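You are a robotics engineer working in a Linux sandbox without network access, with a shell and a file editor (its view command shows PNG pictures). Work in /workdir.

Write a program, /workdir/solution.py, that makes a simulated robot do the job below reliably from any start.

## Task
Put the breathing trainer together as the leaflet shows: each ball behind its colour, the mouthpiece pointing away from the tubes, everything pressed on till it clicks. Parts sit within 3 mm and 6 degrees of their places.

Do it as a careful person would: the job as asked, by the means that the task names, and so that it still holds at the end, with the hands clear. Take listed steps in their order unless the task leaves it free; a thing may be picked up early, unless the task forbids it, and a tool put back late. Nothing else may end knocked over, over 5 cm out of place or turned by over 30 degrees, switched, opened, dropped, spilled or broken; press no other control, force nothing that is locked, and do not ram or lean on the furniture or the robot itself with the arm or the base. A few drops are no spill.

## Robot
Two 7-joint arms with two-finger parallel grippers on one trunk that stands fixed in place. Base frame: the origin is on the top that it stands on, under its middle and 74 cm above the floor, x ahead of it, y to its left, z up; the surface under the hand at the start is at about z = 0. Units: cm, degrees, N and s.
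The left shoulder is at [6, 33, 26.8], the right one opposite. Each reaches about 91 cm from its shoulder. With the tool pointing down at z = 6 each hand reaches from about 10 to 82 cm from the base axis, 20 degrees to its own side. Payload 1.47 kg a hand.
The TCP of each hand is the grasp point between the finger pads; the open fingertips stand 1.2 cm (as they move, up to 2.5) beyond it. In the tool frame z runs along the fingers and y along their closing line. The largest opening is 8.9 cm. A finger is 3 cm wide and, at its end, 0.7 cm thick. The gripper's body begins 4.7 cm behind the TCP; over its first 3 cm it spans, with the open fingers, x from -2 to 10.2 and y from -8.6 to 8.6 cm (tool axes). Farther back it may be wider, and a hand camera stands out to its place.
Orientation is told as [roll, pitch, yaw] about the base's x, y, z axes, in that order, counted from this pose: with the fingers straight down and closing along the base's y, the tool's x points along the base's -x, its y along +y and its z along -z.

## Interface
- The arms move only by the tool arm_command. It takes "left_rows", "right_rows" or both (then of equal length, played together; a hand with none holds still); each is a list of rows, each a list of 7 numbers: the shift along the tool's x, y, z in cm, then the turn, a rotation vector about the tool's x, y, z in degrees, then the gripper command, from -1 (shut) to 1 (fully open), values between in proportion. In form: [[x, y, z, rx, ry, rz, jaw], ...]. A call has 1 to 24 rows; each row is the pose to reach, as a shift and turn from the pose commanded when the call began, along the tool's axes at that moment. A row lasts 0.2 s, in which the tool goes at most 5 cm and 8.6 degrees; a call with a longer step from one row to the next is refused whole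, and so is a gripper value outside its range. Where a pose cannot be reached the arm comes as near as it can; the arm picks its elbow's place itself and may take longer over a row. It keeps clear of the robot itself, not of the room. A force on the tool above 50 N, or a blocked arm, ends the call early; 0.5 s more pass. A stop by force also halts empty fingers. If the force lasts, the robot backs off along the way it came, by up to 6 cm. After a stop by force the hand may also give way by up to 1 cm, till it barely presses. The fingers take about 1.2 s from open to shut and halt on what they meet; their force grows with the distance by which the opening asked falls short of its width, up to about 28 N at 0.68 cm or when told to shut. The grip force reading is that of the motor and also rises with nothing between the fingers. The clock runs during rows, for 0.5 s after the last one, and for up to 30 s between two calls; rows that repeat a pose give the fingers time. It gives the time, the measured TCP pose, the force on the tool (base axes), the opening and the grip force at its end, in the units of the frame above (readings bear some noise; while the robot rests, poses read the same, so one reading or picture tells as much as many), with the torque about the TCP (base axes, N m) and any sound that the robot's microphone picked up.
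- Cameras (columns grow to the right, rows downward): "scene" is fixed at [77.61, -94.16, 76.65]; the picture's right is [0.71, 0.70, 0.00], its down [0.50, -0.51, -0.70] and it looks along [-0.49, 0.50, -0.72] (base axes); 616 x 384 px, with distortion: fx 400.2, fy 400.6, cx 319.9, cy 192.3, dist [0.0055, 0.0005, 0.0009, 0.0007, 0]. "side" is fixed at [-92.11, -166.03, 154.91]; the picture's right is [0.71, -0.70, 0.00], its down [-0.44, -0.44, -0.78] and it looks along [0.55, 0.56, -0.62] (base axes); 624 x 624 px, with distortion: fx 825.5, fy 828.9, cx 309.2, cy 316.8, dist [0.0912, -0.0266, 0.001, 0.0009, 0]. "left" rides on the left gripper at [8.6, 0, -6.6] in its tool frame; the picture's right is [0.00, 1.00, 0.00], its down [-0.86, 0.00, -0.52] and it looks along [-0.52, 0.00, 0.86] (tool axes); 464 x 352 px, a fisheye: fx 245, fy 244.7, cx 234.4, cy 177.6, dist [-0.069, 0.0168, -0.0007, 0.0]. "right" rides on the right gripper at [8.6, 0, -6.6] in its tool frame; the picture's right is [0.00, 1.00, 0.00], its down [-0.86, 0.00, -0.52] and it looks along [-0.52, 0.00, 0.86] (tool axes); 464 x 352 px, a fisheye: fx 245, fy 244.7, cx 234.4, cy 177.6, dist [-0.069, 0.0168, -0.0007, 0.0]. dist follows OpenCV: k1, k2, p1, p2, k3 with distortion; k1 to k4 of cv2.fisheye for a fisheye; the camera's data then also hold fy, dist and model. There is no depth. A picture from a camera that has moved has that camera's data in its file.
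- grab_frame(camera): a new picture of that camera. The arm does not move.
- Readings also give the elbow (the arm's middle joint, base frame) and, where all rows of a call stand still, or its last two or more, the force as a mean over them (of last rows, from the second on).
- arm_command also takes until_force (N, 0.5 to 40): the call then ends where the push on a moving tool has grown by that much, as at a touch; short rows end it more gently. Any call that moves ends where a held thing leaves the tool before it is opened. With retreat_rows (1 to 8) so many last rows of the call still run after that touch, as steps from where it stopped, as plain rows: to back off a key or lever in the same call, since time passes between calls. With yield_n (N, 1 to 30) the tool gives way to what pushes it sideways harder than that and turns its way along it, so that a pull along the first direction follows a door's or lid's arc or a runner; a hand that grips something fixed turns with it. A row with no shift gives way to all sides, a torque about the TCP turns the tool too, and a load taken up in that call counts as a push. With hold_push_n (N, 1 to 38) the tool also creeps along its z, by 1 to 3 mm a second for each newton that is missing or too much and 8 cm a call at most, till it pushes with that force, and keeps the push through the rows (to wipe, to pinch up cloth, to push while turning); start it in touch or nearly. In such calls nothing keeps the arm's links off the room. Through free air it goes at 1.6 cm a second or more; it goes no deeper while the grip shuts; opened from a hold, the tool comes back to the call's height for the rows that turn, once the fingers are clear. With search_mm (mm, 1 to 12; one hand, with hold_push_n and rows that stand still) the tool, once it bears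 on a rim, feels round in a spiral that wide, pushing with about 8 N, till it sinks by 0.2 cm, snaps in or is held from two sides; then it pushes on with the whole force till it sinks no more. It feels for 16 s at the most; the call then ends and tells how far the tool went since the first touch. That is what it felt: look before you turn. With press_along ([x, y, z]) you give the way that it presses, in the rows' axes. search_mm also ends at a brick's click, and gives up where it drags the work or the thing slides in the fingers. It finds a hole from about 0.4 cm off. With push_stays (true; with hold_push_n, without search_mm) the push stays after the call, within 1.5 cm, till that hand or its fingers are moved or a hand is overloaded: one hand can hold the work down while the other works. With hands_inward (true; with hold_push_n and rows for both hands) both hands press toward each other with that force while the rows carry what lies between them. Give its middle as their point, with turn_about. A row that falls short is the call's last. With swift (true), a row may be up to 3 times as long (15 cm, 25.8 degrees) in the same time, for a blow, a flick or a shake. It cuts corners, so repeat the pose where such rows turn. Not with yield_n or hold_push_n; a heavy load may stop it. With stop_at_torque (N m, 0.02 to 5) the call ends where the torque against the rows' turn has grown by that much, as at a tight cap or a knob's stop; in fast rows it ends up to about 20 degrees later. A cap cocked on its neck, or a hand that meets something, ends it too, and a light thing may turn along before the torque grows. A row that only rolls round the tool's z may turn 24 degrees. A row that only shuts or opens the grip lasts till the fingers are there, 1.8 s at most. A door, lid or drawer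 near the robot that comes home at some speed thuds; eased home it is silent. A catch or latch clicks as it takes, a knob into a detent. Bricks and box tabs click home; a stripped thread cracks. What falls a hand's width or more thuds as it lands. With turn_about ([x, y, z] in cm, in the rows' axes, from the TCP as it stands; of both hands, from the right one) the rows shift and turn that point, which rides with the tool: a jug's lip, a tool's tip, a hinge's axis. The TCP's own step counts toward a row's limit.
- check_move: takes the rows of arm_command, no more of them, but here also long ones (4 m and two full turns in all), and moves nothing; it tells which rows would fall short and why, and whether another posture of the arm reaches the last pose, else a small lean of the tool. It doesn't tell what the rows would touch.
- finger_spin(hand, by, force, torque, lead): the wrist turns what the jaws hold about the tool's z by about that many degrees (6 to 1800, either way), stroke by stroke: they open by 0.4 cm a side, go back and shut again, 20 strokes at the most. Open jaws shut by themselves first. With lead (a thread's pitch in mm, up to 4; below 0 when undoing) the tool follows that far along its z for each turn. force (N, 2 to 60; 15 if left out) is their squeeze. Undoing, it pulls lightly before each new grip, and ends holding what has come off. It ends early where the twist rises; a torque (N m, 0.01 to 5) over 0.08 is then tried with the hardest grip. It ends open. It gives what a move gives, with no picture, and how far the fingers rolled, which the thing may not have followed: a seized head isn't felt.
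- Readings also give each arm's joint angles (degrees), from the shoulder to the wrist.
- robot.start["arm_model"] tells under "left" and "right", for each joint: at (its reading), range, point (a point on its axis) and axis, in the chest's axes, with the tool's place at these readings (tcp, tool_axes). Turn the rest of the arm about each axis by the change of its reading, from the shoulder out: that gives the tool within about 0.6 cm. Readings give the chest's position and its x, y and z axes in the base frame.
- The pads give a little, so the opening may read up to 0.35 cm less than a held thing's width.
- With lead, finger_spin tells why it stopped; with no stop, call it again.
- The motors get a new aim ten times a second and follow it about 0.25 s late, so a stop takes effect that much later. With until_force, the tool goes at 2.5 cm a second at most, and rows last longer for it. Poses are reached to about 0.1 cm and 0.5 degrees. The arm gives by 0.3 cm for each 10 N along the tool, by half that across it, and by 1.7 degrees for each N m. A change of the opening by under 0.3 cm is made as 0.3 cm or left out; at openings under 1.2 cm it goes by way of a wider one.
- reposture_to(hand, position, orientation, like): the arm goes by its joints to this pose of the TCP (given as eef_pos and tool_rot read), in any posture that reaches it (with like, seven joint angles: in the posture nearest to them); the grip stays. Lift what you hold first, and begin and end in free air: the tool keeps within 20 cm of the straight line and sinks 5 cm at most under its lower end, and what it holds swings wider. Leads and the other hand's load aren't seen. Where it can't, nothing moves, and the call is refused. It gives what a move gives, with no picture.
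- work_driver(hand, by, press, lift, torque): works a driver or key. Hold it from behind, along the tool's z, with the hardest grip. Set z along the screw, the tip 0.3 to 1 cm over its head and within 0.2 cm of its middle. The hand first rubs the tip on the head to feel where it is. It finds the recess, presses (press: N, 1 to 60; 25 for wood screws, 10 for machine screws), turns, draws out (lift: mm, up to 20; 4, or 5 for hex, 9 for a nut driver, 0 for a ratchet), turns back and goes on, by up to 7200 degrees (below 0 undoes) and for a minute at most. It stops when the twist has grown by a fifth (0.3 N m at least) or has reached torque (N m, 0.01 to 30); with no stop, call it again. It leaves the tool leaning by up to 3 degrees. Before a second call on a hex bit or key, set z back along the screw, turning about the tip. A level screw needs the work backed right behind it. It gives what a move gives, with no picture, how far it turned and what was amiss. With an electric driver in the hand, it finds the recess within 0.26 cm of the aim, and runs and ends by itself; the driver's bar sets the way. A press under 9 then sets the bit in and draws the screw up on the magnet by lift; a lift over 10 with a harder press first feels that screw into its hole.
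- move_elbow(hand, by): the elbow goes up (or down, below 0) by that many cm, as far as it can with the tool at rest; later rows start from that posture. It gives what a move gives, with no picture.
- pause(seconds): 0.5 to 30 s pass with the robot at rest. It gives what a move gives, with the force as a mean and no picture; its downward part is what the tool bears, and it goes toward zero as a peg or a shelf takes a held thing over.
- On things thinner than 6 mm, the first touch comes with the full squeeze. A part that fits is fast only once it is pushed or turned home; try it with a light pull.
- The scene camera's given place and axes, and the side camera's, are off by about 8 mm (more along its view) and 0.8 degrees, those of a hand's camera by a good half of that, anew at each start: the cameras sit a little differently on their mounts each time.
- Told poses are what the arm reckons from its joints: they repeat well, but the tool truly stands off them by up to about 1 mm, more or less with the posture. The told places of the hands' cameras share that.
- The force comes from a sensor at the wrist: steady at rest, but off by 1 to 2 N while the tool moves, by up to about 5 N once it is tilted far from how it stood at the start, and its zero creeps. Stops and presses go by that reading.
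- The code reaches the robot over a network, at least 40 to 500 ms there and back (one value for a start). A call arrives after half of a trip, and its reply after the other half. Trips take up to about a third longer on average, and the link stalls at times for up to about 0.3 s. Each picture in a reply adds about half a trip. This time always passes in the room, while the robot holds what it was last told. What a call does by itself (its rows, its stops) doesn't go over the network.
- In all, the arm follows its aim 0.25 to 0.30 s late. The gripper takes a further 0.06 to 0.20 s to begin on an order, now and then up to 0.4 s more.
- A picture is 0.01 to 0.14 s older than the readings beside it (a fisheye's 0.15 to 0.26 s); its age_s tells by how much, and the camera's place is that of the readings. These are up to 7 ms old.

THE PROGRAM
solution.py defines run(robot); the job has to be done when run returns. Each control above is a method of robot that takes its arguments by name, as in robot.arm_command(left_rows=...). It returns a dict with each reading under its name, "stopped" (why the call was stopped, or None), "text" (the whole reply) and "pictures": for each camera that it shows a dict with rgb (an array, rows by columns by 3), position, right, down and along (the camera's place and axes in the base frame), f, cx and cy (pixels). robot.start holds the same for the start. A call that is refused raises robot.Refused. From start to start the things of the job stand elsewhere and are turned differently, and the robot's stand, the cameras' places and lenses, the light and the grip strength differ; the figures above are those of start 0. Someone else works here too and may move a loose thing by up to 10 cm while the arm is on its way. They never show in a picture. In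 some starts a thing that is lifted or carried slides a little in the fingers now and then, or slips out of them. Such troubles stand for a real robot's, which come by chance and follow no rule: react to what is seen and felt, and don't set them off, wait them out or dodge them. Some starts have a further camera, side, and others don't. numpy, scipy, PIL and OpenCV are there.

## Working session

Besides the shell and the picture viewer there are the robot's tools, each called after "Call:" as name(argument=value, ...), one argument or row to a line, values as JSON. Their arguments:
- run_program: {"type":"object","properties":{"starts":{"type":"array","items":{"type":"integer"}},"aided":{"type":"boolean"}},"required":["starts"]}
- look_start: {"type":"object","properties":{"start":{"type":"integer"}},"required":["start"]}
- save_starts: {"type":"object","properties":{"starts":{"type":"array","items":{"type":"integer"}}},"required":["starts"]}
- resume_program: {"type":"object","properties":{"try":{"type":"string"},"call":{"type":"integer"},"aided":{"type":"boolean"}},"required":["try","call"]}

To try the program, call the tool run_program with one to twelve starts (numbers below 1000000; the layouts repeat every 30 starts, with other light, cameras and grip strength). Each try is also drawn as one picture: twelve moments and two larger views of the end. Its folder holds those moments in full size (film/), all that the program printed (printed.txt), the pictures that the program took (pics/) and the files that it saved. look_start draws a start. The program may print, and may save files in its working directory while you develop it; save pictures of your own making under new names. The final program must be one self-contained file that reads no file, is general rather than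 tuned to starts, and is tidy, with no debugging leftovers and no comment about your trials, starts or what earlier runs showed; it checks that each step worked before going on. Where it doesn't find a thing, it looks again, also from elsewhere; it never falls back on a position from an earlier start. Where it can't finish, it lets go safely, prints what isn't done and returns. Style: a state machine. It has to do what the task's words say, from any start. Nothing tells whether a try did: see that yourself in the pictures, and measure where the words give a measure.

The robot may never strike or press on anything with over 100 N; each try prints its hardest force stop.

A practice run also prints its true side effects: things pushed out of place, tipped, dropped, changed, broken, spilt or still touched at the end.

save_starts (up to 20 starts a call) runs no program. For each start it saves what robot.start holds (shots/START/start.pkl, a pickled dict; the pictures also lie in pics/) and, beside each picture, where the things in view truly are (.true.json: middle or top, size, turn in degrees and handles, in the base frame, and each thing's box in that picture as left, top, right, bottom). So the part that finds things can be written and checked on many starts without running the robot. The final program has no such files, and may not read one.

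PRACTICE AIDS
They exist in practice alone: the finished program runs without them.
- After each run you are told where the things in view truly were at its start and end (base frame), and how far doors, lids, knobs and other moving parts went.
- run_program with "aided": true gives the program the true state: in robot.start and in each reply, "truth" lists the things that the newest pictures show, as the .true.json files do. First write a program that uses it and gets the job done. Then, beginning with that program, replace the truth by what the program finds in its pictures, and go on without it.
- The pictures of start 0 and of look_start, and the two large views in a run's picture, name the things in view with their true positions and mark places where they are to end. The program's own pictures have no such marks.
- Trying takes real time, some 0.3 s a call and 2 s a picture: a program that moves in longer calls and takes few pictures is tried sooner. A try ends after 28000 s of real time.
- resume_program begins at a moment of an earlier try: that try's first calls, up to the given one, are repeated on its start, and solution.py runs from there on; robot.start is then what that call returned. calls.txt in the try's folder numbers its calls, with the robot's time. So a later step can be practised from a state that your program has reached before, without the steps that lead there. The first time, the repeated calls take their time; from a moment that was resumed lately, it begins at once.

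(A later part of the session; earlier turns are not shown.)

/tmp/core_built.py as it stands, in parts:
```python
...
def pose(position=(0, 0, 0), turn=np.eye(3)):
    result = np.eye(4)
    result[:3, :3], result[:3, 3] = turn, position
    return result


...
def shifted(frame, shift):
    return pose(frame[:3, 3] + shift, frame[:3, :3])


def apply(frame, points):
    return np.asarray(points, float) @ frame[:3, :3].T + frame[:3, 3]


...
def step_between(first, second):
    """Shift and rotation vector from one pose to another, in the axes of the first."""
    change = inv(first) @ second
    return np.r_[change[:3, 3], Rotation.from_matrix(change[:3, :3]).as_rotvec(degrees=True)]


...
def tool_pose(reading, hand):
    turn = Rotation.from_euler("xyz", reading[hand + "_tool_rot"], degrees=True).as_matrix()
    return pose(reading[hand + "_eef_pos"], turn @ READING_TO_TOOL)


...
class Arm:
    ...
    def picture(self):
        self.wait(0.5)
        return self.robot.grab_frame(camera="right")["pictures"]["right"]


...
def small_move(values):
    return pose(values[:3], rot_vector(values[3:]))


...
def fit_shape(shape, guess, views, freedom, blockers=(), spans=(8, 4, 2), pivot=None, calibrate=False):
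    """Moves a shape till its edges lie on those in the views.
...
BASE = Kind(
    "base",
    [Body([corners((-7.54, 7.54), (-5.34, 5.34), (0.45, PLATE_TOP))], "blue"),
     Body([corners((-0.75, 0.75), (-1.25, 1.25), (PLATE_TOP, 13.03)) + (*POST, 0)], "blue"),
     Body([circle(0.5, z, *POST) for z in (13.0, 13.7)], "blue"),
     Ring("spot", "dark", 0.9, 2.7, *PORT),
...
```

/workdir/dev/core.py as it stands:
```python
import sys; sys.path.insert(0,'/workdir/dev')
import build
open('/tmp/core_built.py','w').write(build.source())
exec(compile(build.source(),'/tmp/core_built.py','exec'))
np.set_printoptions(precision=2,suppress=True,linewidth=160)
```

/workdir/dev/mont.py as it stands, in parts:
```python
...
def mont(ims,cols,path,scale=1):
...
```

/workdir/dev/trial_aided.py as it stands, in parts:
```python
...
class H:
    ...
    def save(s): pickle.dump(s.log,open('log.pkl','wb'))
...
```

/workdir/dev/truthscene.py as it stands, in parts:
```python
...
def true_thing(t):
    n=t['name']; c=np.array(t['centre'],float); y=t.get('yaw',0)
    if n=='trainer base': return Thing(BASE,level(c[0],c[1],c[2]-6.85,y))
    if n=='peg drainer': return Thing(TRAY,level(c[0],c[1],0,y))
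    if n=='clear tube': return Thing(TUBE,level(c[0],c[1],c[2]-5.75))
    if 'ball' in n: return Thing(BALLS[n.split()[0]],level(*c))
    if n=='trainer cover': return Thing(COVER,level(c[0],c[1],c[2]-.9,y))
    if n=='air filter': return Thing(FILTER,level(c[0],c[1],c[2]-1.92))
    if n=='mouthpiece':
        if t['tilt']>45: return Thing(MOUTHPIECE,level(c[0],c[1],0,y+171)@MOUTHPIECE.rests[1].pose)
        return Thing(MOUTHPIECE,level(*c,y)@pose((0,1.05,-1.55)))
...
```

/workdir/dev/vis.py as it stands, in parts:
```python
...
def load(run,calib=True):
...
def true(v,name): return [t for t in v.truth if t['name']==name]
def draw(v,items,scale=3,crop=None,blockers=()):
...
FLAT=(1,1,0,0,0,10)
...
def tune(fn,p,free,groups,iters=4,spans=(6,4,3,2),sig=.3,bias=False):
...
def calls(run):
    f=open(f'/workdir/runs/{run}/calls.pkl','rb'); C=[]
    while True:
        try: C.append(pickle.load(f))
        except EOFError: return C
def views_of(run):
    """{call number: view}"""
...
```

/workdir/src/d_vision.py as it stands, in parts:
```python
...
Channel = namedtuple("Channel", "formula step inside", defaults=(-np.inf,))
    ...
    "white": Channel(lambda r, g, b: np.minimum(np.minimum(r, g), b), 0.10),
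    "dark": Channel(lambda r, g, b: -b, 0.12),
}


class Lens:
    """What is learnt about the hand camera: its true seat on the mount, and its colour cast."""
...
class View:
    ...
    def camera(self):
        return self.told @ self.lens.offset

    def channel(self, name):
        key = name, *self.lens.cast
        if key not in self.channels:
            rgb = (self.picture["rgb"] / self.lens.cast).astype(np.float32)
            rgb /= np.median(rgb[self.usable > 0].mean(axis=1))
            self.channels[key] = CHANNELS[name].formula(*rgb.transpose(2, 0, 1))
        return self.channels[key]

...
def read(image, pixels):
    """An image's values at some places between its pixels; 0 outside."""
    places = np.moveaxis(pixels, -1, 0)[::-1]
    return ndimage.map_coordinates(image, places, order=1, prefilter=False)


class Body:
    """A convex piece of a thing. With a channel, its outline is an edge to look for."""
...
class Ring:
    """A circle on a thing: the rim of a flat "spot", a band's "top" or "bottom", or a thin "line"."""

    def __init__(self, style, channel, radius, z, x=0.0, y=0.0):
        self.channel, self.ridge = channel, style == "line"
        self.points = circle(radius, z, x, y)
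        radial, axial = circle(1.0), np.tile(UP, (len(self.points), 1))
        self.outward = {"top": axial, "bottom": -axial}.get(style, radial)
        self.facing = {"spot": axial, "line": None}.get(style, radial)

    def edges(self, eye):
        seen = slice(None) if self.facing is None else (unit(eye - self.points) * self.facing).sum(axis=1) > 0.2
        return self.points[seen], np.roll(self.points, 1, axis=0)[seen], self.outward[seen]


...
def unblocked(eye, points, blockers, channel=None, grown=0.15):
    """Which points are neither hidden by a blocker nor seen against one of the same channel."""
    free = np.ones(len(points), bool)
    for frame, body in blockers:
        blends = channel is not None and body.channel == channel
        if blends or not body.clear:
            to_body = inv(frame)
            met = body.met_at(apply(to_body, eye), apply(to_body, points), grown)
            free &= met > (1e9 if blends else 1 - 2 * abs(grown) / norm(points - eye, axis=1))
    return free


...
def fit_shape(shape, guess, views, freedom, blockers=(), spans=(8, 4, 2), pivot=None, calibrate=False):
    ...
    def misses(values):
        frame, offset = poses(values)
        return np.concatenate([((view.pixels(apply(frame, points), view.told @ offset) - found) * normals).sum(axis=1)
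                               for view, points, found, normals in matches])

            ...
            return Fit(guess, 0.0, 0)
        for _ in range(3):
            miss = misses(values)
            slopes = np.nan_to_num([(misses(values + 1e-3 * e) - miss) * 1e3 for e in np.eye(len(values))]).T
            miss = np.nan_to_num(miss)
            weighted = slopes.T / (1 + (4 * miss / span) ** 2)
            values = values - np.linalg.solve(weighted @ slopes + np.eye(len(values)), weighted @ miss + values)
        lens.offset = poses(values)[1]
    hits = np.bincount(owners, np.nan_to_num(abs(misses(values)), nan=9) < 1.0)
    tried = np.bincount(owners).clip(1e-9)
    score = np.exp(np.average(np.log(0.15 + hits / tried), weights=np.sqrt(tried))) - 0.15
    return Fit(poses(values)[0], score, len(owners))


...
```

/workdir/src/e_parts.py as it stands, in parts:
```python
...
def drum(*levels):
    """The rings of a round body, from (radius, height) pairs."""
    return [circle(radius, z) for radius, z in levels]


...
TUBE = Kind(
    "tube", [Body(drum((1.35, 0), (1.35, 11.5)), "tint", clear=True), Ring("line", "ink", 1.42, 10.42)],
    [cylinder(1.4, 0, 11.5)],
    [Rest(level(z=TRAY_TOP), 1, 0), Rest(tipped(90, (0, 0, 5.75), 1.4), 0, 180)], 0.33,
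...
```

View /workdir/start0/pics/000_scene.png

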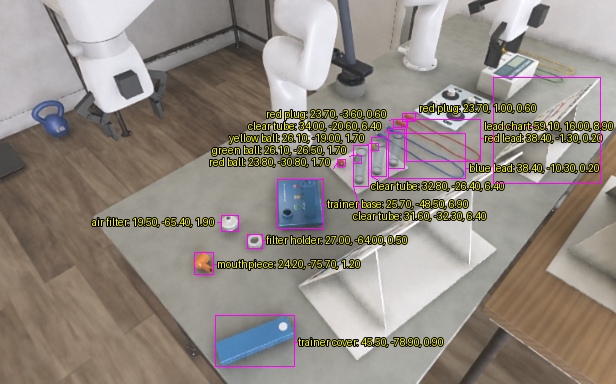

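```bash
cd /workdir/dev; cat mont.py; cat > t.py <<'E'
from vis import *
V=views_of('012_start46'); print(list(V))
def im(v,s=1.5):
    return cv2.resize((v.picture['rgb']/v.lens.cast).clip(0,255).astype(np.uint8),None,fx=s,fy=s,interpolation=cv2.INTER_CUBIC)
from PIL import Image
ims=[im(V[n]) for n in (78,81,84,115,118,121)]
Image.fromarray(np.vstack([np.hstack(ims[:3]),np.hstack(ims[3:])])).save('/tmp/a.png')
E
python3 t.py
```

```text
import pickle,numpy as np,cv2,sys
def mont(ims,cols,path,scale=1):
    ims=[cv2.resize(i,None,fx=scale,fy=scale,interpolation=cv2.INTER_CUBIC) for i in ims]
    h=max(i.shape[0] for i in ims); w=max(i.shape[1] for i in ims)
    rows=(len(ims)+cols-1)//cols
    W=np.zeros((rows*h,cols*w,3),np.uint8)
    for k,i in enumerate(ims):
        if i.ndim==2: i=np.dstack([i]*3)
        W[k//cols*h:k//cols*h+i.shape[0],k%cols*w:k%cols*w+i.shape[1]]=i
    cv2.imwrite(path,W[...,::-1])
[6, 9, 12, 15, 18, 21, 24, 27, 30, 33, 36, 39, 43, 46, 52, 55, 58, 65, 69, 72, 78, 81, 84, 89, 92, 95, 102, 106, 109, 115, 118, 121, 126, 129, 132, 139, 143, 146, 152, 156, 159, 166, 170, 173, 179, 182, 185, 192, 196, 199, 205, 209, 212, 216, 219, 221, 224, 227, 231, 234, 236, 239, 242, 246, 249, 251, 254, 257, 264, 268, 271, 277, 280, 283, 288, 291, 294, 301, 304, 307, 310, 313, 316, 319, 322, 325, 328, 331, 334, 338, 341, 347, 350, 353, 357, 360, 362, 365, 368, 372, 375, 377, 380, 383, 387, 390, 392, 395, 398, 402, 405, 407, 410, 413, 417, 420, 422, 425, 428, 432, 435, 437, 440, 444, 447, 451, 454]
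```

View /tmp/a.png

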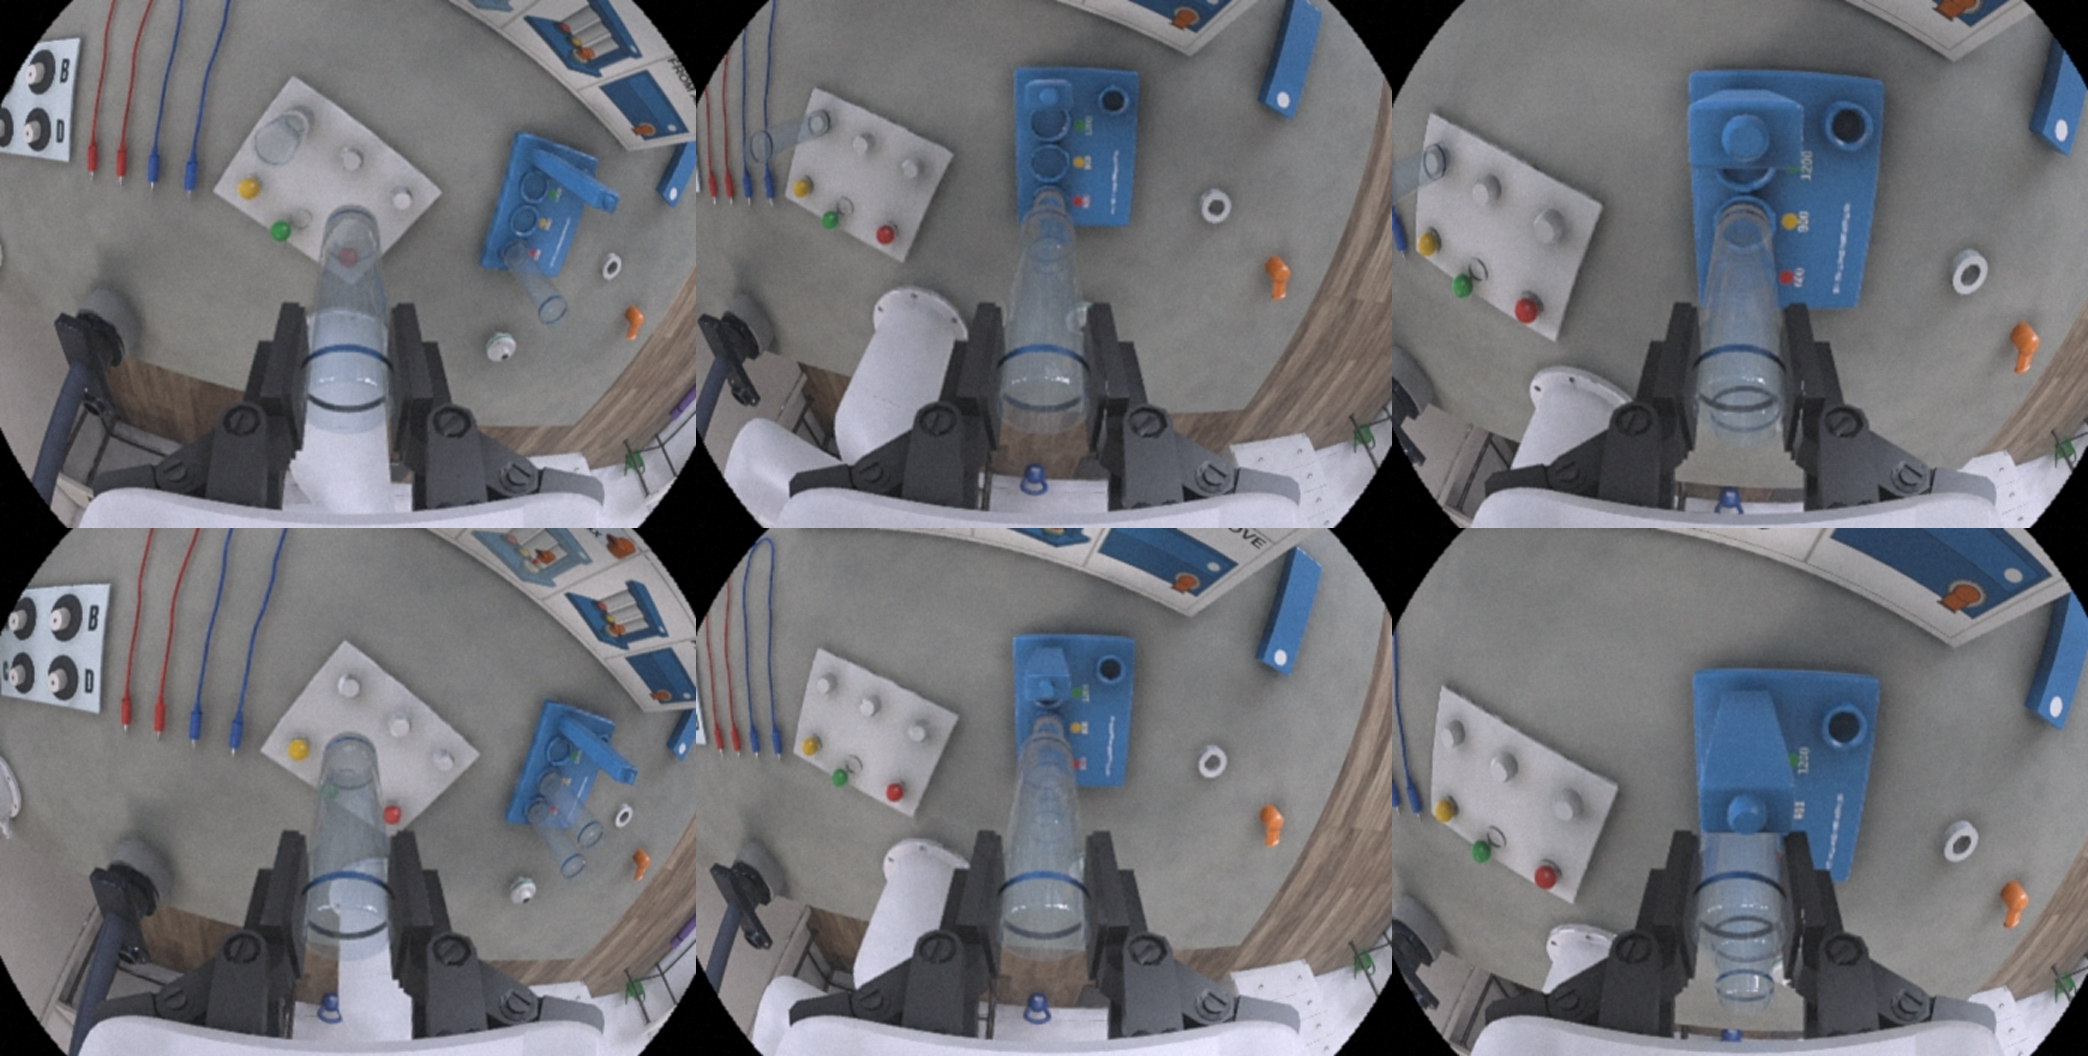

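```bash
cd /workdir/dev; grep -h closed ../runs/012_start31/log.txt | head -3; sed -n 230,275p ../runs/012_start46/log.txt | cut -c1-170; cat > t.py <<'E'
from vis import *
from truthscene import true_thing
V=views_of('012_start46')
ims=[]
for n in (212,121,159,350,353,283):
    v=V[n]; b=true_thing(true(v,'trainer base')[0]); f=fit_shape(BASE.shape,b.pose,[v],FLAT); print(n,f.score)
    ims.append(draw(v,[(BASE.shape,f.pose)],scale=2)[:600,100:830])
mont(ims,3,'/tmp/a.png')
E
python3 t.py
```

```text
   closed 2.8 27.7 [-0.1, -0.2, 0.9]
   closed 2.72 28.1 [0.1, 0.0, 0.6]
   closed 2.72 27.9 [-0.1, -0.2, 0.6]
   hold 37 0.39 0.03/139 moved [0.00 0.00 0.00 0.00 0.00 0.00] gap 3.74 err [-0.28 -0.10 0.14] tilt 0.1/1
SEAT call 348 t 605.6 cpu 51
   hold 37 0.47 0.11/145 moved [0.00 0.00 0.00 0.00 0.00 0.00] gap 3.74 err [-0.29 -0.02 0.01] tilt 0.1/0
   track base True 0.72/208 err [-0.17 0.10 -0.05] dyaw -0.1
   hold 37 0.46 0.13/146 moved [0.00 0.00 0.00 0.00 0.00 0.00] gap 3.74 err [-0.22 0.00 0.07] tilt 0.2/0
   track base False 0.42/186 err [-0.17 0.10 -0.05] dyaw -0.1
   !! Trouble the base is not where it was | call 353 tool [34.64 -50.45 7.13] gap 3.74 None None
RECOVER call 353 t None cpu 53
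CHOOSE call 354 t 618.7 cpu 53
FIND call 354 t 618.7 cpu 53
   hold 37 0.45 0.09/143 moved [0.00 0.00 0.00 0.00 0.00 0.00] gap 3.74 err [-0.30 0.02 0.01] tilt 23.1/23
   hold 37 0.47 0.09/142 moved [0.00 0.00 0.00 0.00 0.00 0.00] gap 3.74 err [-0.28 -0.21 0.07] tilt 22.8/23
   spot base 2 views [0.71 0.17 0.16 0.16 0.15]  ['err [-0.14 0.10 -0.05] dyaw 0.1']
CHOOSE call 360 t None cpu 56
CARRY call 360 t None cpu 56
   hold 37 0.46 0.12/138 moved [0.00 0.00 0.00 0.00 0.00 0.00] gap 3.74 err [-0.28 -0.22 0.07] tilt 22.8/23
SEAT call 363 t 634.2 cpu 57
   hold 37 0.41 0.07/156 moved [0.00 0.00 0.00 0.00 0.00 0.00] gap 3.74 err [-0.22 0.04 0.07] tilt 0.1/0
   track base True 0.81/208 err [-0.17 0.13 -0.05] dyaw -0.1
   hold 37 0.44 0.17/146 moved [0.00 0.00 0.00 0.00 0.00 0.00] gap 3.74 err [-0.24 0.08 0.07] tilt 0.2/0
   track base False 0.40/190 err [-0.17 0.13 -0.05] dyaw -0.1
   !! Trouble the base is not where it was | call 368 tool [34.51 -50.41 7.06] gap 3.74 None None
RECOVER call 368 t None cpu 59
CHOOSE call 369 t 647.3 cpu 59
FIND call 369 t 647.3 cpu 59
   hold 37 0.46 0.10/151 moved [0.00 0.00 0.00 0.00 0.00 0.00] gap 3.74 err [-0.32 0.01 0.06] tilt 23.0/23
   hold 37 0.48 0.07/151 moved [0.00 0.00 0.00 0.00 0.00 0.00] gap 3.74 err [-0.21 -0.20 -0.01] tilt 23.0/23
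   spot base 2 views [0.68 0.16 0.16 0.15 0.14]  ['err [-0.13 0.10 -0.05] dyaw 0.2']
CHOOSE call 375 t None cpu 61
CARRY call 375 t None cpu 61
   hold 37 0.47 0.06/154 moved [0.00 0.00 0.00 0.00 0.00 0.00] gap 3.74 err [-0.21 -0.20 -0.01] tilt 23.0/23
SEAT call 378 t 662.7 cpu 62
   hold 37 0.40 0.04/137 moved [0.00 0.00 0.00 0.00 0.00 0.00] gap 3.74 err [-0.21 0.06 0.05] tilt 0.2/0
   track base True 0.79/208 err [-0.18 0.11 -0.05] dyaw -0.1
   hold 37 0.45 0.17/144 moved [0.00 0.00 0.00 0.00 0.00 0.00] gap 3.74 err [-0.29 0.07 0.00] tilt 0.2/0
   track base False 0.39/190 err [-0.18 0.11 -0.05] dyaw -0.1
   !! Trouble the base is not where it was | call 383 tool [34.49 -50.50 7.11] gap 3.74 None None
RECOVER call 383 t None cpu 64
CHOOSE call 384 t 675.6 cpu 64
FIND call 384 t 675.6 cpu 64
   hold 37 0.52 0.08/151 moved [0.00 0.00 0.00 0.00 0.00 0.00] gap 3.71 err [-0.24 0.02 0.03] tilt 22.8/23
   hold 37 0.43 0.09/141 moved [0.00 0.00 0.00 0.00 0.00 0.00] gap 3.71 err [-0.24 -0.19 -0.01] tilt 22.9/23
   spot base 2 views [0.68 0.15 0.15 0.14 0.08]  ['err [-0.14 0.09 -0.05] dyaw 0.2']
CHOOSE call 390 t None cpu 66
CARRY call 390 t None cpu 66
   hold 37 0.49 0.07/144 moved [0.00 0.00 0.00 0.00 0.00 0.00] gap 3.71 err [-0.24 -0.19 -0.01] tilt 22.9/23
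212 0.5072856440160177
121 0.7109875965145682
159 0.7327599098240956
350 0.5914389134767282
353 0.3824722069129213
283 0.1304465021952574
```

View /tmp/a.png

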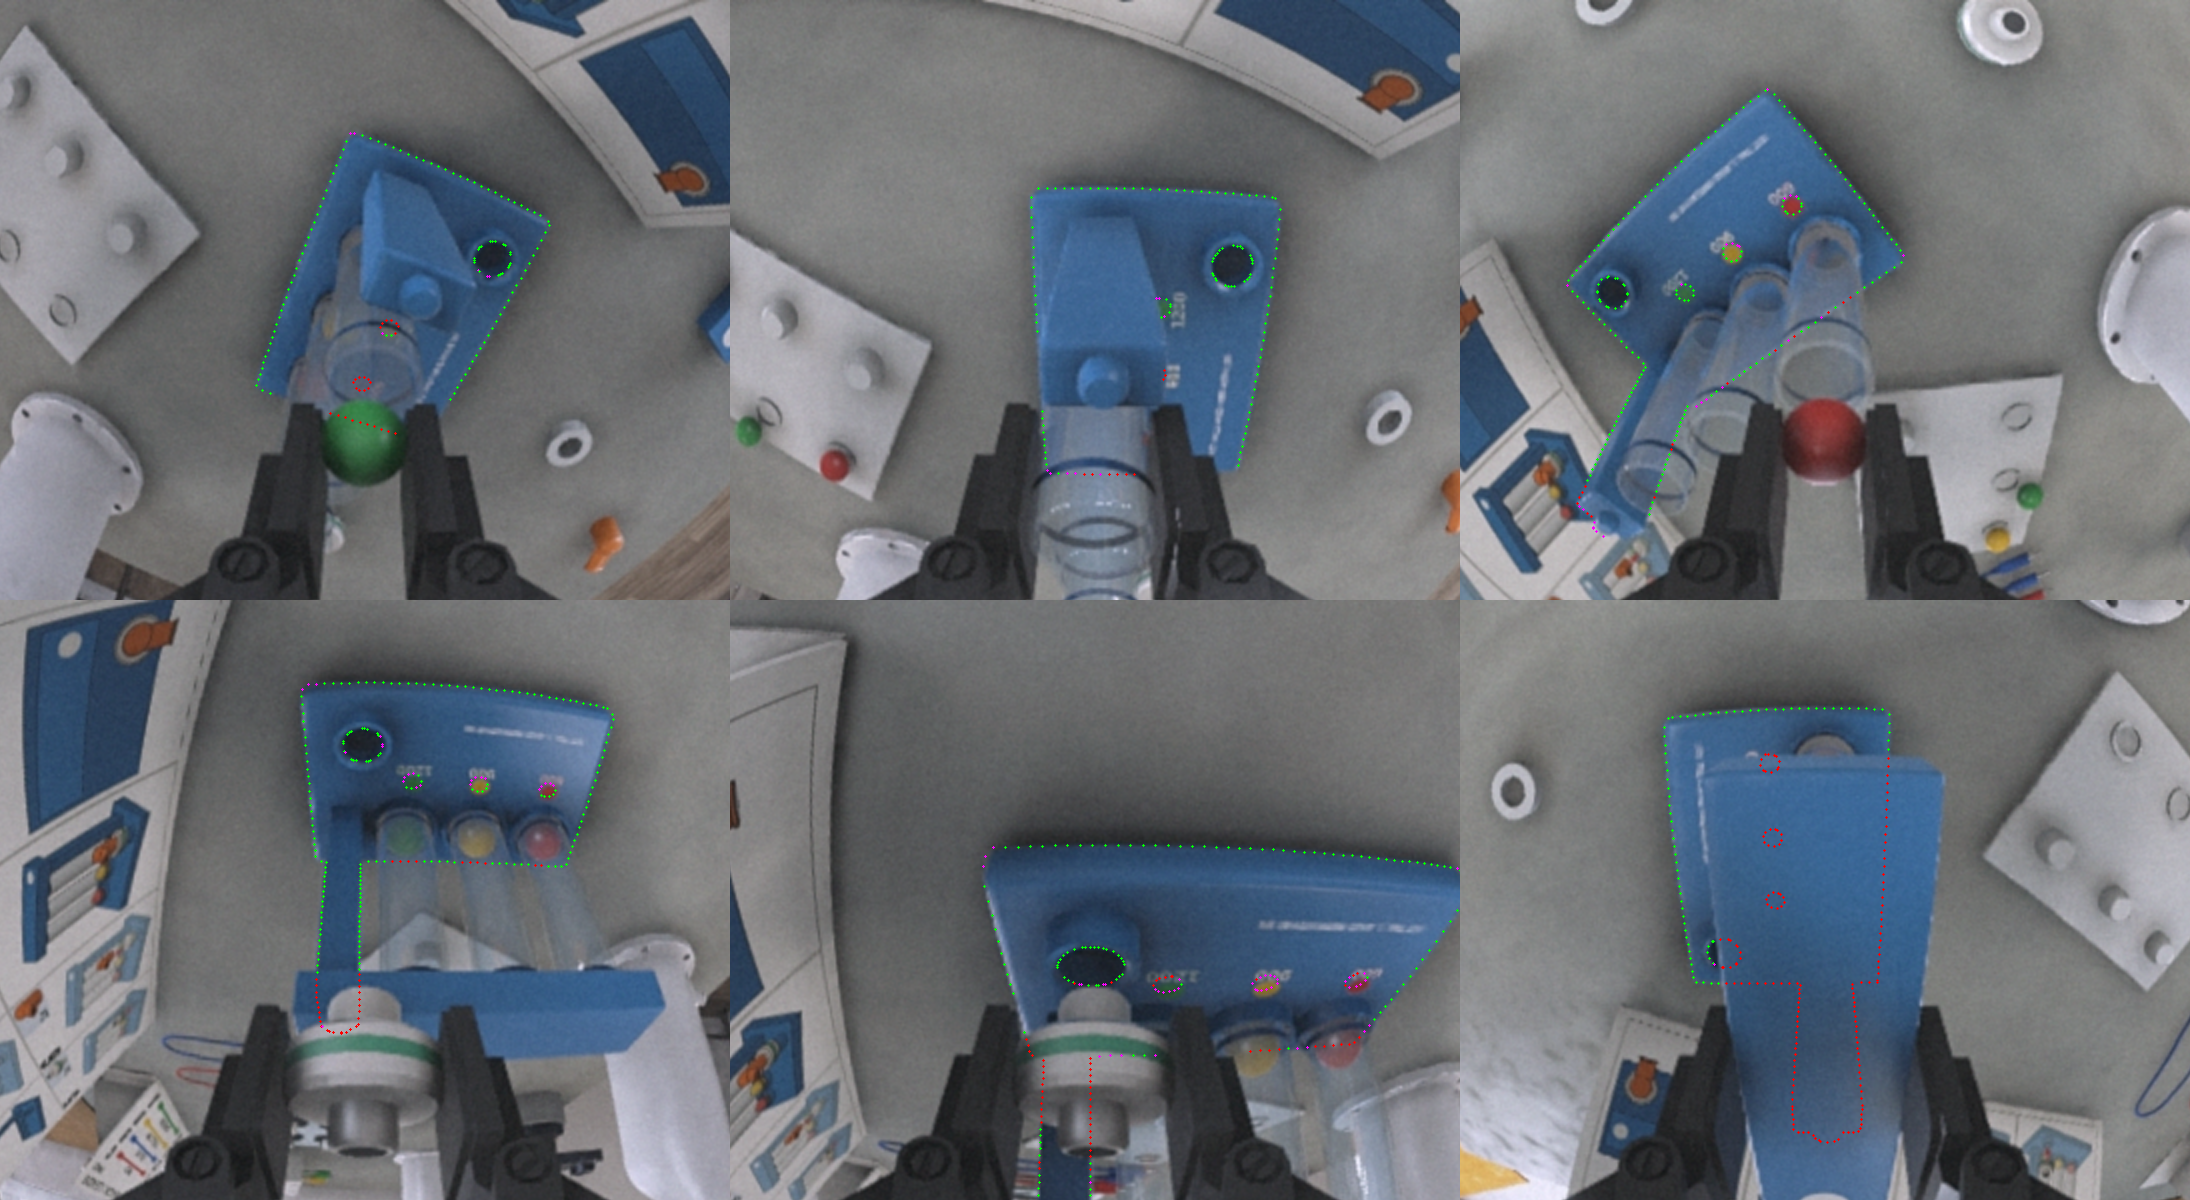

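```bash
cd /workdir/dev; cat > t.py <<'E'
from vis import *
C=calls('012_start46'); last=tool_pose(C[0],'right')
for n,c in enumerate(C[1:],1):
    if isinstance(c[2],str) or 'right_eef_pos' not in c[2]: continue
    now=tool_pose(c[2],'right')
    if c[0]=='arm_command' and 'right_rows' in c[1] and (n in range(40,63) or n in range(70,87) or n in range(108,124) or n in range(278,296)):
        r=np.array(c[1]['right_rows'][-1]); goal=last@small_move(r[:6])
        print(n,len(c[1]['right_rows']),r[:6],'miss',step_between(now,goal),c[2]['right_ft_force'],(c[2]['stopped'] or '')[:20])
    last=now
print(C[285][2]['text'][:1500])
E
python3 t.py
```

```text
40 2 [0. 0. 0. 0. 0. 0.] miss [ 0.  0.  0. -0. -0.  0.] [0.2, -0.3, 0.0] 
44 6 [ 2.11  0.03 10.89  0.02 -0.1   0.1 ] miss [ 0.08  0.02  0.08  0.12 -0.    0.1 ] [0.0, -0.3, 0.0] 
47 3 [ 0.9  -0.03  4.27  0.12 -0.1   0.1 ] miss [-0.04 -0.01 -0.04  0.   -0.   -0.  ] [0.3, -0.1, -0.3] 
48 1 [-0.04 -0.01 -0.04  0.   -0.   -0.  ] miss [-0.02  0.   -0.    0.   -0.   -0.  ] [0.3, -0.2, -0.4] 
49 3 [0. 0. 0. 0. 0. 0.] miss [-0.  0.  0.  0.  0. -0.] [0.2, -0.5, -0.1] 
50 8 [ -2.94   0.   -15.14   0.     0.    -0.  ] miss [ 0.02 -0.06  0.    0.    0.1  -0.  ] [-0.1, -0.6, -0.7] 
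56 7 [ 2.27  0.24 12.56 -0.04  0.18 -0.01] miss [ 0.01 -0.06 -0.1   0.04 -0.22 -0.1 ] [0.3, -0.5, -0.3] 
59 1 [ 0.2  -0.06  0.68 -0.47 -0.33 -0.14] miss [-0.04  0.03 -0.04 -0.07  0.37 -0.14] [0.1, -0.1, -0.6] 
60 19 [0.36 0.02 1.92 0.   0.   0.  ] miss [ 0.11 -0.03  1.08  0.28 -0.5  -0.1 ] [-0.3, -0.4, 0.1] stopped in row 18 (r
61 2 [0. 0. 0. 0. 0. 0.] miss [ 0.08  0.11 -0.05 -0.1   0.6  -0.  ] [0.4, -0.4, -0.2] 
62 4 [-1.17 -0.03 -6.24 -0.    0.   -0.  ] miss [ 0.03 -0.   -0.05 -0.   -0.1   0.  ] [0.0, -0.2, -0.5] 
70 6 [ 0.04 -0.12 11.28  0.2   0.1   0.  ] miss [ 0.02  0.08  0.03 -0.   -0.2   0.  ] [-0.1, -0.3, -0.1] 
73 3 [ 0.01  0.12  4.09 -0.   -0.2   0.  ] miss [-0.02 -0.05  0.02  0.    0.    0.  ] [0.2, -0.5, -0.1] 
74 1 [-0.02 -0.05  0.02  0.    0.    0.  ] miss [ 0.05  0.06 -0.06 -0.   -0.1   0.  ] [0.4, -0.5, -0.2] 
75 3 [0. 0. 0. 0. 0. 0.] miss [-0.08  0.02  0.06 -0.    0.1   0.  ] [0.2, -0.5, 0.0] 
76 8 [ -0.     0.   -15.35   0.     0.     0.  ] miss [ 0.01 -0.06 -0.03 -0.1   0.   -0.  ] [0.3, -0.2, -0.1] 
82 7 [-0.02  0.06 12.54 -0.29  1.24 -0.13] miss [ 0.07  0.01  0.02 -0.19  0.04 -0.13] [0.0, 0.0, -0.3] 
85 1 [ 0.01 -0.    0.88 -0.84 -0.7  -0.07] miss [ 0.03 -0.    0.    0.15 -0.1   0.03] [0.1, -0.3, -0.4] 
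86 19 [-0.04 -0.03  1.95  0.    0.    0.  ] miss [-0.38 -0.25  1.65 -0.   -0.2   0.2 ] [0.2, -0.5, 0.7] stopped in row 15 (r
110 3 [-0.    0.    4.14  0.1  -0.    0.  ] miss [-0.05  0.01 -0.07  0.1  -0.    0.  ] [0.3, -0.3, -0.2] 
111 1 [-0.05  0.01 -0.07  0.1  -0.    0.  ] miss [-0.04  0.01  0.04  0.1  -0.    0.  ] [0.0, -0.3, -0.1] 
112 3 [0. 0. 0. 0. 0. 0.] miss [ 0.08 -0.03 -0.01  0.   -0.   -0.  ] [0.1, -0.1, 0.0] 
113 8 [  0.     0.03 -15.34   0.    -0.    -0.  ] miss [ 0.05 -0.04  0.05 -0.1  -0.    0.  ] [0.2, -0.1, -0.1] 
119 7 [ 0.14 -0.05 12.48  0.22  2.52 -0.22] miss [ 0.08  0.01 -0.03 -0.2  -0.18  0.18] [0.2, -0.1, 0.0] 
122 1 [-0.01  0.04  0.77 -0.2  -0.18  0.2 ] miss [-0.09  0.   -0.04  0.1   0.22  0.2 ] [0.0, -0.3, -0.3] 
123 19 [-0.09  0.    1.95  0.    0.    0.  ] miss [-0.44 -0.14  1.53 -0.   -0.6   0.  ] [0.1, -0.1, 0.0] stopped in row 17 (r
281 1 [ 0.05 -0.03  1.01  0.01 -0.04 -0.11] miss [-0.02  0.06  0.06  0.01 -0.04 -0.11] [0.1, -0.3, -0.1] 
284 1 [ 0.    0.06  0.84  0.04  0.03 -0.16] miss [-0.01  0.03  0.02  0.04  0.03  0.34] [0.1, 0.1, 0.1] 
285 24 [-0.   -0.03  2.9   0.    0.    0.  ] miss [ 0.09 -0.02  1.47 -0.4   0.1   0.1 ] [-1.4, 0.5, 2.1] stopped in row 22 (r
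286 2 [-0.01  0.01 -3.29 -0.   -0.    0.  ] miss [-0.08 -0.03 -0.01  0.6   0.   -0.1 ] [0.1, 0.1, -0.1] 
292 1 [-0.01 -0.01  1.04  0.08  0.2  -0.33] miss [-0.   -0.01  0.01 -0.22 -0.2   0.17] [-0.1, 0.1, -0.4] 
295 1 [-0.01  0.    0.83 -0.17 -0.04  0.16] miss [-0.    0.   -0.03  0.23 -0.34  0.16] [0.3, -0.2, -0.4] 
t: 499.3
left_eef_pos: [25.98, 60.04, 41.97]
left_tool_rot: [0.1, 0.1, -120.1]
left_ft_force: [0.1, 0.3, 0.5]
left_torque: [-0.04, 0.03, 0.0]
left_finger_gap: 8.89
left_finger_force: 0.1
left_joint angles: [-76.9, -25.9, 16.3, 108.9, 7.1, 96.0, -1.6]
left_elbow: [5.6, 24.58, 55.41]
right_eef_pos: [29.42, -45.55, 15.5]
right_tool_rot: [0.1, -0.1, 8.5]
right_ft_force: [-1.4, 0.5, 2.1]
right_torque: [0.01, -0.02, 0.0]
right_finger_gap: 4.0
right_finger_force: 26.6
right_joint angles: [-40.5, -38.1, 12.4, 161.8, 9.4, 56.0, 135.6]
right_elbow: [-3.91, -23.0, 52.98]
right joints allow a turn about the tool's z of: [90.0, -360.0]
chest position: [0.01, -0.01, 26.79]
chest axes: [[1.0, 0.0, 0.0], [0.0, 1.0, 0.0], [0.0, 0.0, 1.0]]
stopped in row 22 (right hand): the force on the tool changed by as much as was asked; the commanded pose now lies on the row's line, as far along as the tool got
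```

```bash
cd /workdir; ls runs/012_start46 runs/012_start46/film | head -40; du -sh runs/012_start46; df -h . | tail -1; cat runs/012_start46/printed.txt | head -30; cd dev; cat > t.py <<'E'
from vis import *
C=calls('012_start46'); print(C[52][2]['truth'][:3]); print(C[52][2].keys())
for r in ('011_start27','011_start35','011_start62','011_start114'):
    L=pickle.load(open(f'/workdir/runs/{r}/log.pkl','rb')); print(L[0].keys())
E
python3 t.py; grep -h -i "finger_force" ../runs/011*/calls.txt | head -3
```

```text
runs/012_start46:
calls.pkl
calls.txt
film
film.png
log.txt
pics
printed.txt
solution.py

runs/012_start46/film:
00_0s.png
01_24s.png
02_69s.png
03_95s.png
04_139s.png
05_173s.png
06_254s.png
07_321s.png
08_448s.png
09_557s.png
10_737s.png
11_807s.png
102M	runs/012_start46
/dev/vda        252G  2.0G   80G   3% /
seat: the tube did not click home
seat: the tube did not click home
seat: the base is not where it was
seat: the base is not where it was
seat: the base is not where it was
seat: the cover did not click home
seat: the base is not where it was
seat: the base is not where it was
seat: the base is not where it was
seat: the base is not where it was
seat: the base is not where it was
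seat: the base is not where it was
seat: the hand met something on its way
seat: the hand met something on its way
seat: the hand met something on its way
Not done: filter, mouthpiece
[{'name': 'trainer base', 'centre': [30.1, -48.5, 6.9], 'size': [15.2, 10.8, 13.7], 'yaw': 8.0, 'tilt': 0, 'foot_top_z': [0.0, 13.7]}, {'name': 'red ball', 'centre': [19.4, -30.2, 1.7], 'size': [2.1, 2.1, 2.1], 'yaw': 157.0, 'tilt': 0, 'foot_top_z': [0.6, 2.7]}, {'name': 'yellow ball', 'centre': [24.2, -19.2, 1.7], 'size': [2.1, 2.1, 2.1], 'yaw': 157.0, 'tilt': 0, 'foot_top_z': [0.6, 2.7]}]
dict_keys(['stopped', 'text', 'taken', 'truth', 'pictures'])
dict_keys(['tag', 'pic', 'tool', 'gap', 'truth', 'q'])
dict_keys(['tag', 'pic', 'tool', 'gap', 'truth', 'q'])
dict_keys(['tag', 'pic', 'tool', 'gap', 'truth', 'q'])
dict_keys(['tag', 'pic', 'tool', 'gap', 'truth', 'q'])
```

```bash
cd /workdir; python3 - <<'E'
import re
p='src/d_vision.py'; s=open(p).read()
s=s.replace('''    "dark": Channel(lambda r, g, b: -b, 0.12),
}
''','''    "dark": Channel(lambda r, g, b: -b, 0.12),
}
SEEN_THROUGH_TUBES = ("ink", "red", "yellow", "green")
LOST_AGAINST_BLUE = ("tint", "ink")
''')
s=s.replace('''    """A circle on a thing: the rim of a flat "spot", a band's "top" or "bottom", or a thin "line"."""

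    def __init__(self, style, channel, radius, z, x=0.0, y=0.0):
        self.channel, self.ridge = channel, style == "line"
''','''    """A circle on a thing: the rim of a flat "spot", a band's "top" or "bottom", a thin "line" or its near "arc"."""

    def __init__(self, style, channel, radius, z, x=0.0, y=0.0):
        self.channel, self.ridge = channel, style in ("line", "arc")
''')
s=s.replace('''    """Which points are neither hidden by a blocker nor seen against one of the same channel."""''','''    """Which points are neither hidden by a blocker nor seen against one that looks alike."""''')
s=s.replace('''        blends = channel is not None and body.channel == channel
        if blends or not body.clear:
''','''        blends = channel and (body.channel == channel or body.channel == "blue" and channel in LOST_AGAINST_BLUE)
        if blends or not (body.clear and channel in SEEN_THROUGH_TUBES):
''')
s=s.replace('''    hits = np.bincount(owners, np.nan_to_num(abs(misses(values)), nan=9) < 1.0)
''','''    ranges = np.concatenate([norm(apply(frame, points) - view.camera[:3, 3], axis=1) for view, points, _, _ in matches])
    hits = np.bincount(owners, np.nan_to_num(abs(misses(values)), nan=9) < np.maximum(1.0, 20 / ranges))
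''')
open(p,'w').write(s)
p='src/e_parts.py'; s=open(p).read()
s=s.replace('''    "tube", [Body(drum((1.35, 0), (1.35, 11.5)), "tint", clear=True), Ring("line", "ink", 1.42, 10.42)],
''','''    "tube",
    [Body(drum((1.35, 0), (1.35, 11.5)), "tint", clear=True), Ring("line", "ink", 1.42, 10.42),
     Ring("arc", "ink", 1.42, 1.08)],
''')
open(p,'w').write(s)
E
cd dev; cat > t.py <<'E'
from vis import *
from truthscene import true_thing
V=views_of('012_start46')
ims=[]
def T(v,name):
    t=min(true(v,name),key=lambda t:norm(np.subtract(t['centre'],v.tool[:3,3]))); return true_thing(t)
for n,name in ((12,'air filter'),(331,'air filter'),(338,'air filter'),(341,'air filter'),(347,'air filter'),(353,'air filter'),(69,'clear tube'),(72,'clear tube'),(78,'clear tube'),(115,'clear tube')):
    v=V[n]; b=T(v,name); f=fit_shape(b.kind.shape,b.pose,[v],(1,1,.4,0,0,0)); print(n,f.score,f.seen,f.pose[:3,3]-b.pose[:3,3])
    ims.append(draw(v,[(b.kind.shape,f.pose)],scale=3 if 'tube' in name else 4,crop=440))
mont(ims,5,'/tmp/a.png')
E
python3 t.py
```

```text
12 0.5425857831017559 57 [-0.28  0.05 -0.15]
331 0.0 0 [0. 0. 0.]
338 0.843534959665252 95 [-0.1   0.08  0.02]
341 0.8831066619020828 163 [-0.17  0.13  0.03]
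347 0.4406160602862551 164 [-0.03  0.08  0.02]
353 0.7443324407587774 163 [-0.12  0.18  0.02]
69 0.5104623271175007 99 [-0.14  0.12 -0.11]
72 0.6386629772209296 176 [-0.05  0.08  0.02]
78 0.6600823016392211 164 [-0.06  0.07  0.14]
115 0.6881716392341928 166 [-0.07  0.05  0.11]
```

View /tmp/a.png

```text
read_image /tmp/a.png failed: ret.returncode=1, ret.stderr=b'convert: the picture is 9280x2816 pixels; each side may be at most 4096\n'
```

```bash
cd /workdir/dev; sed -i 's/(331,.air filter.),/(334,"air filter"),/' t.py; python3 t.py | head -2
```

```text
12 0.5425857831017559 57 [-0.28  0.05 -0.15]
334 0.5261743380559735 63 [-0.25  0.03 -0.12]
```

View /tmp/a.png

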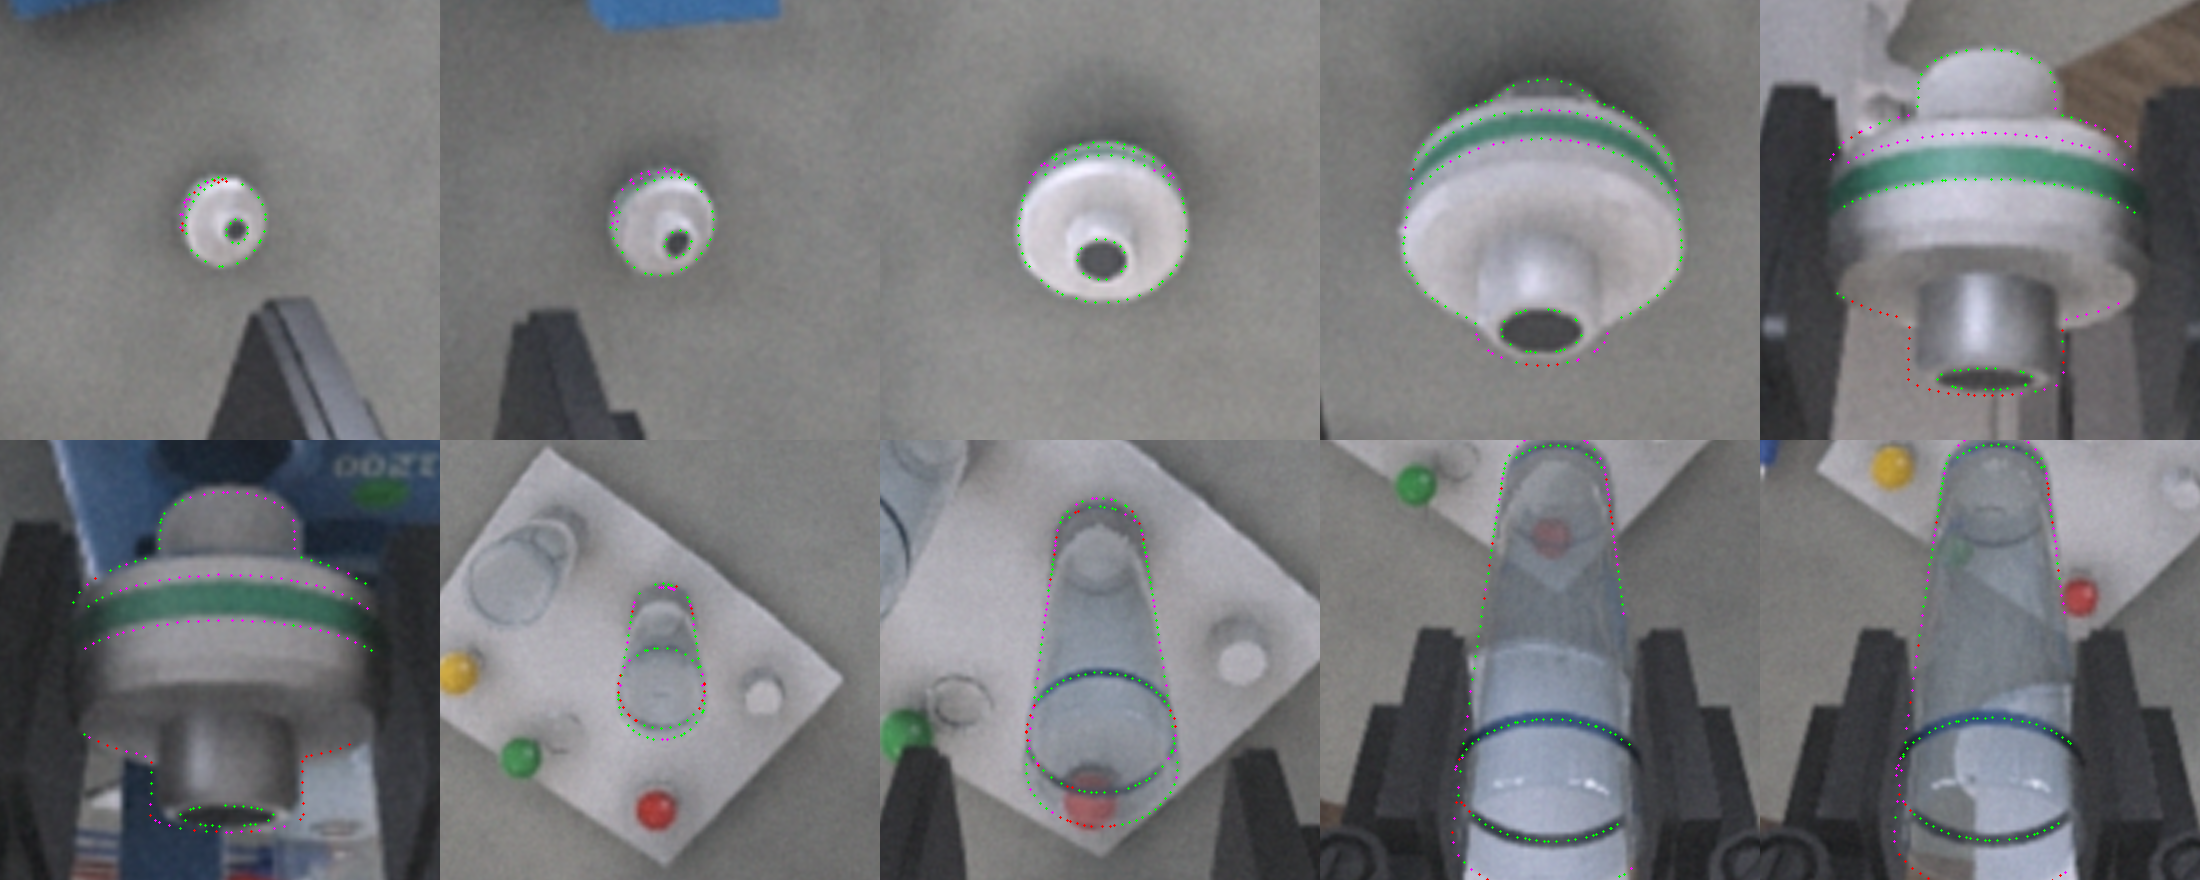

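```bash
cd /workdir/dev; cat > t.py <<'E'
from vis import *
from truthscene import true_thing
V=views_of('012_start46')
def fn(p):
    return [Body(drum((p[0], p[1]), (p[0], p[2])), "white"), Body(drum((p[3], 0), (p[3], p[4])), "white"),
     Ring("bottom", "band", p[0], p[6]), Ring("top", "band", p[0], p[7]), Ring("spot", "dark", p[8], p[4])]
G=[]
def T(v,name):
    t=min(true(v,name),key=lambda t:norm(np.subtract(t['centre'],v.tool[:3,3]))); return true_thing(t)
G.append(dict(views=[V[338],V[341]],pose=T(V[341],'air filter').pose,freedom=(.3,.3,.05,0,0,0)))
for n in (347,350,353,365,368):
    G.append(dict(views=[V[n]],pose=shifted(T(V[n],'air filter').pose,(-.15,.08,0)),freedom=(.2,.2,.1,.5,.5,0)))
for r in ('011_start27','011_start35','011_start62','011_start114'):
    W,l=load(r); print([ (i,v.tag) for i,v in enumerate(W) if 'filter' in str(v.tag)])
p=tune(fn,[1.9,1.38,2.62,.86,3.82,0,1.72,2.12,.53],[0,1,2,3,4,6,7,8],G,iters=6)
for g in G: print(g['pose'][:3,3]-T(g['views'][-1],'air filter').pose[:3,3], fit_shape(fn(p),g['pose'],g['views'],(.3,.3,.3,1,1,0)).score)
mont([draw(g['views'][-1],[(fn(p),g['pose'])],scale=4,crop=440) for g in G[:4]],4,'/tmp/a.png')
E
python3 t.py
```

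```text
[(13, 'air filter')]
[(13, 'air filter')]
[(12, 'air filter')]
[(13, 'air filter')]
5 954 med|r| 0.236 [1.86 1.43 2.72 0.87 3.81 0.   1.77 2.15 0.52]
[-0.06  0.03  0.11] 0.8628317732606651
[-0.06  0.03  0.04] 0.7862916003461474
[-0.1  -0.02  0.16] 0.8099666910723542
[-0.13 -0.04  0.08] 0.8047619381244849
[-0.17 -0.04  0.09] 0.7648654897101886
[-0.22  0.01  0.08] 0.7883428316295191
```

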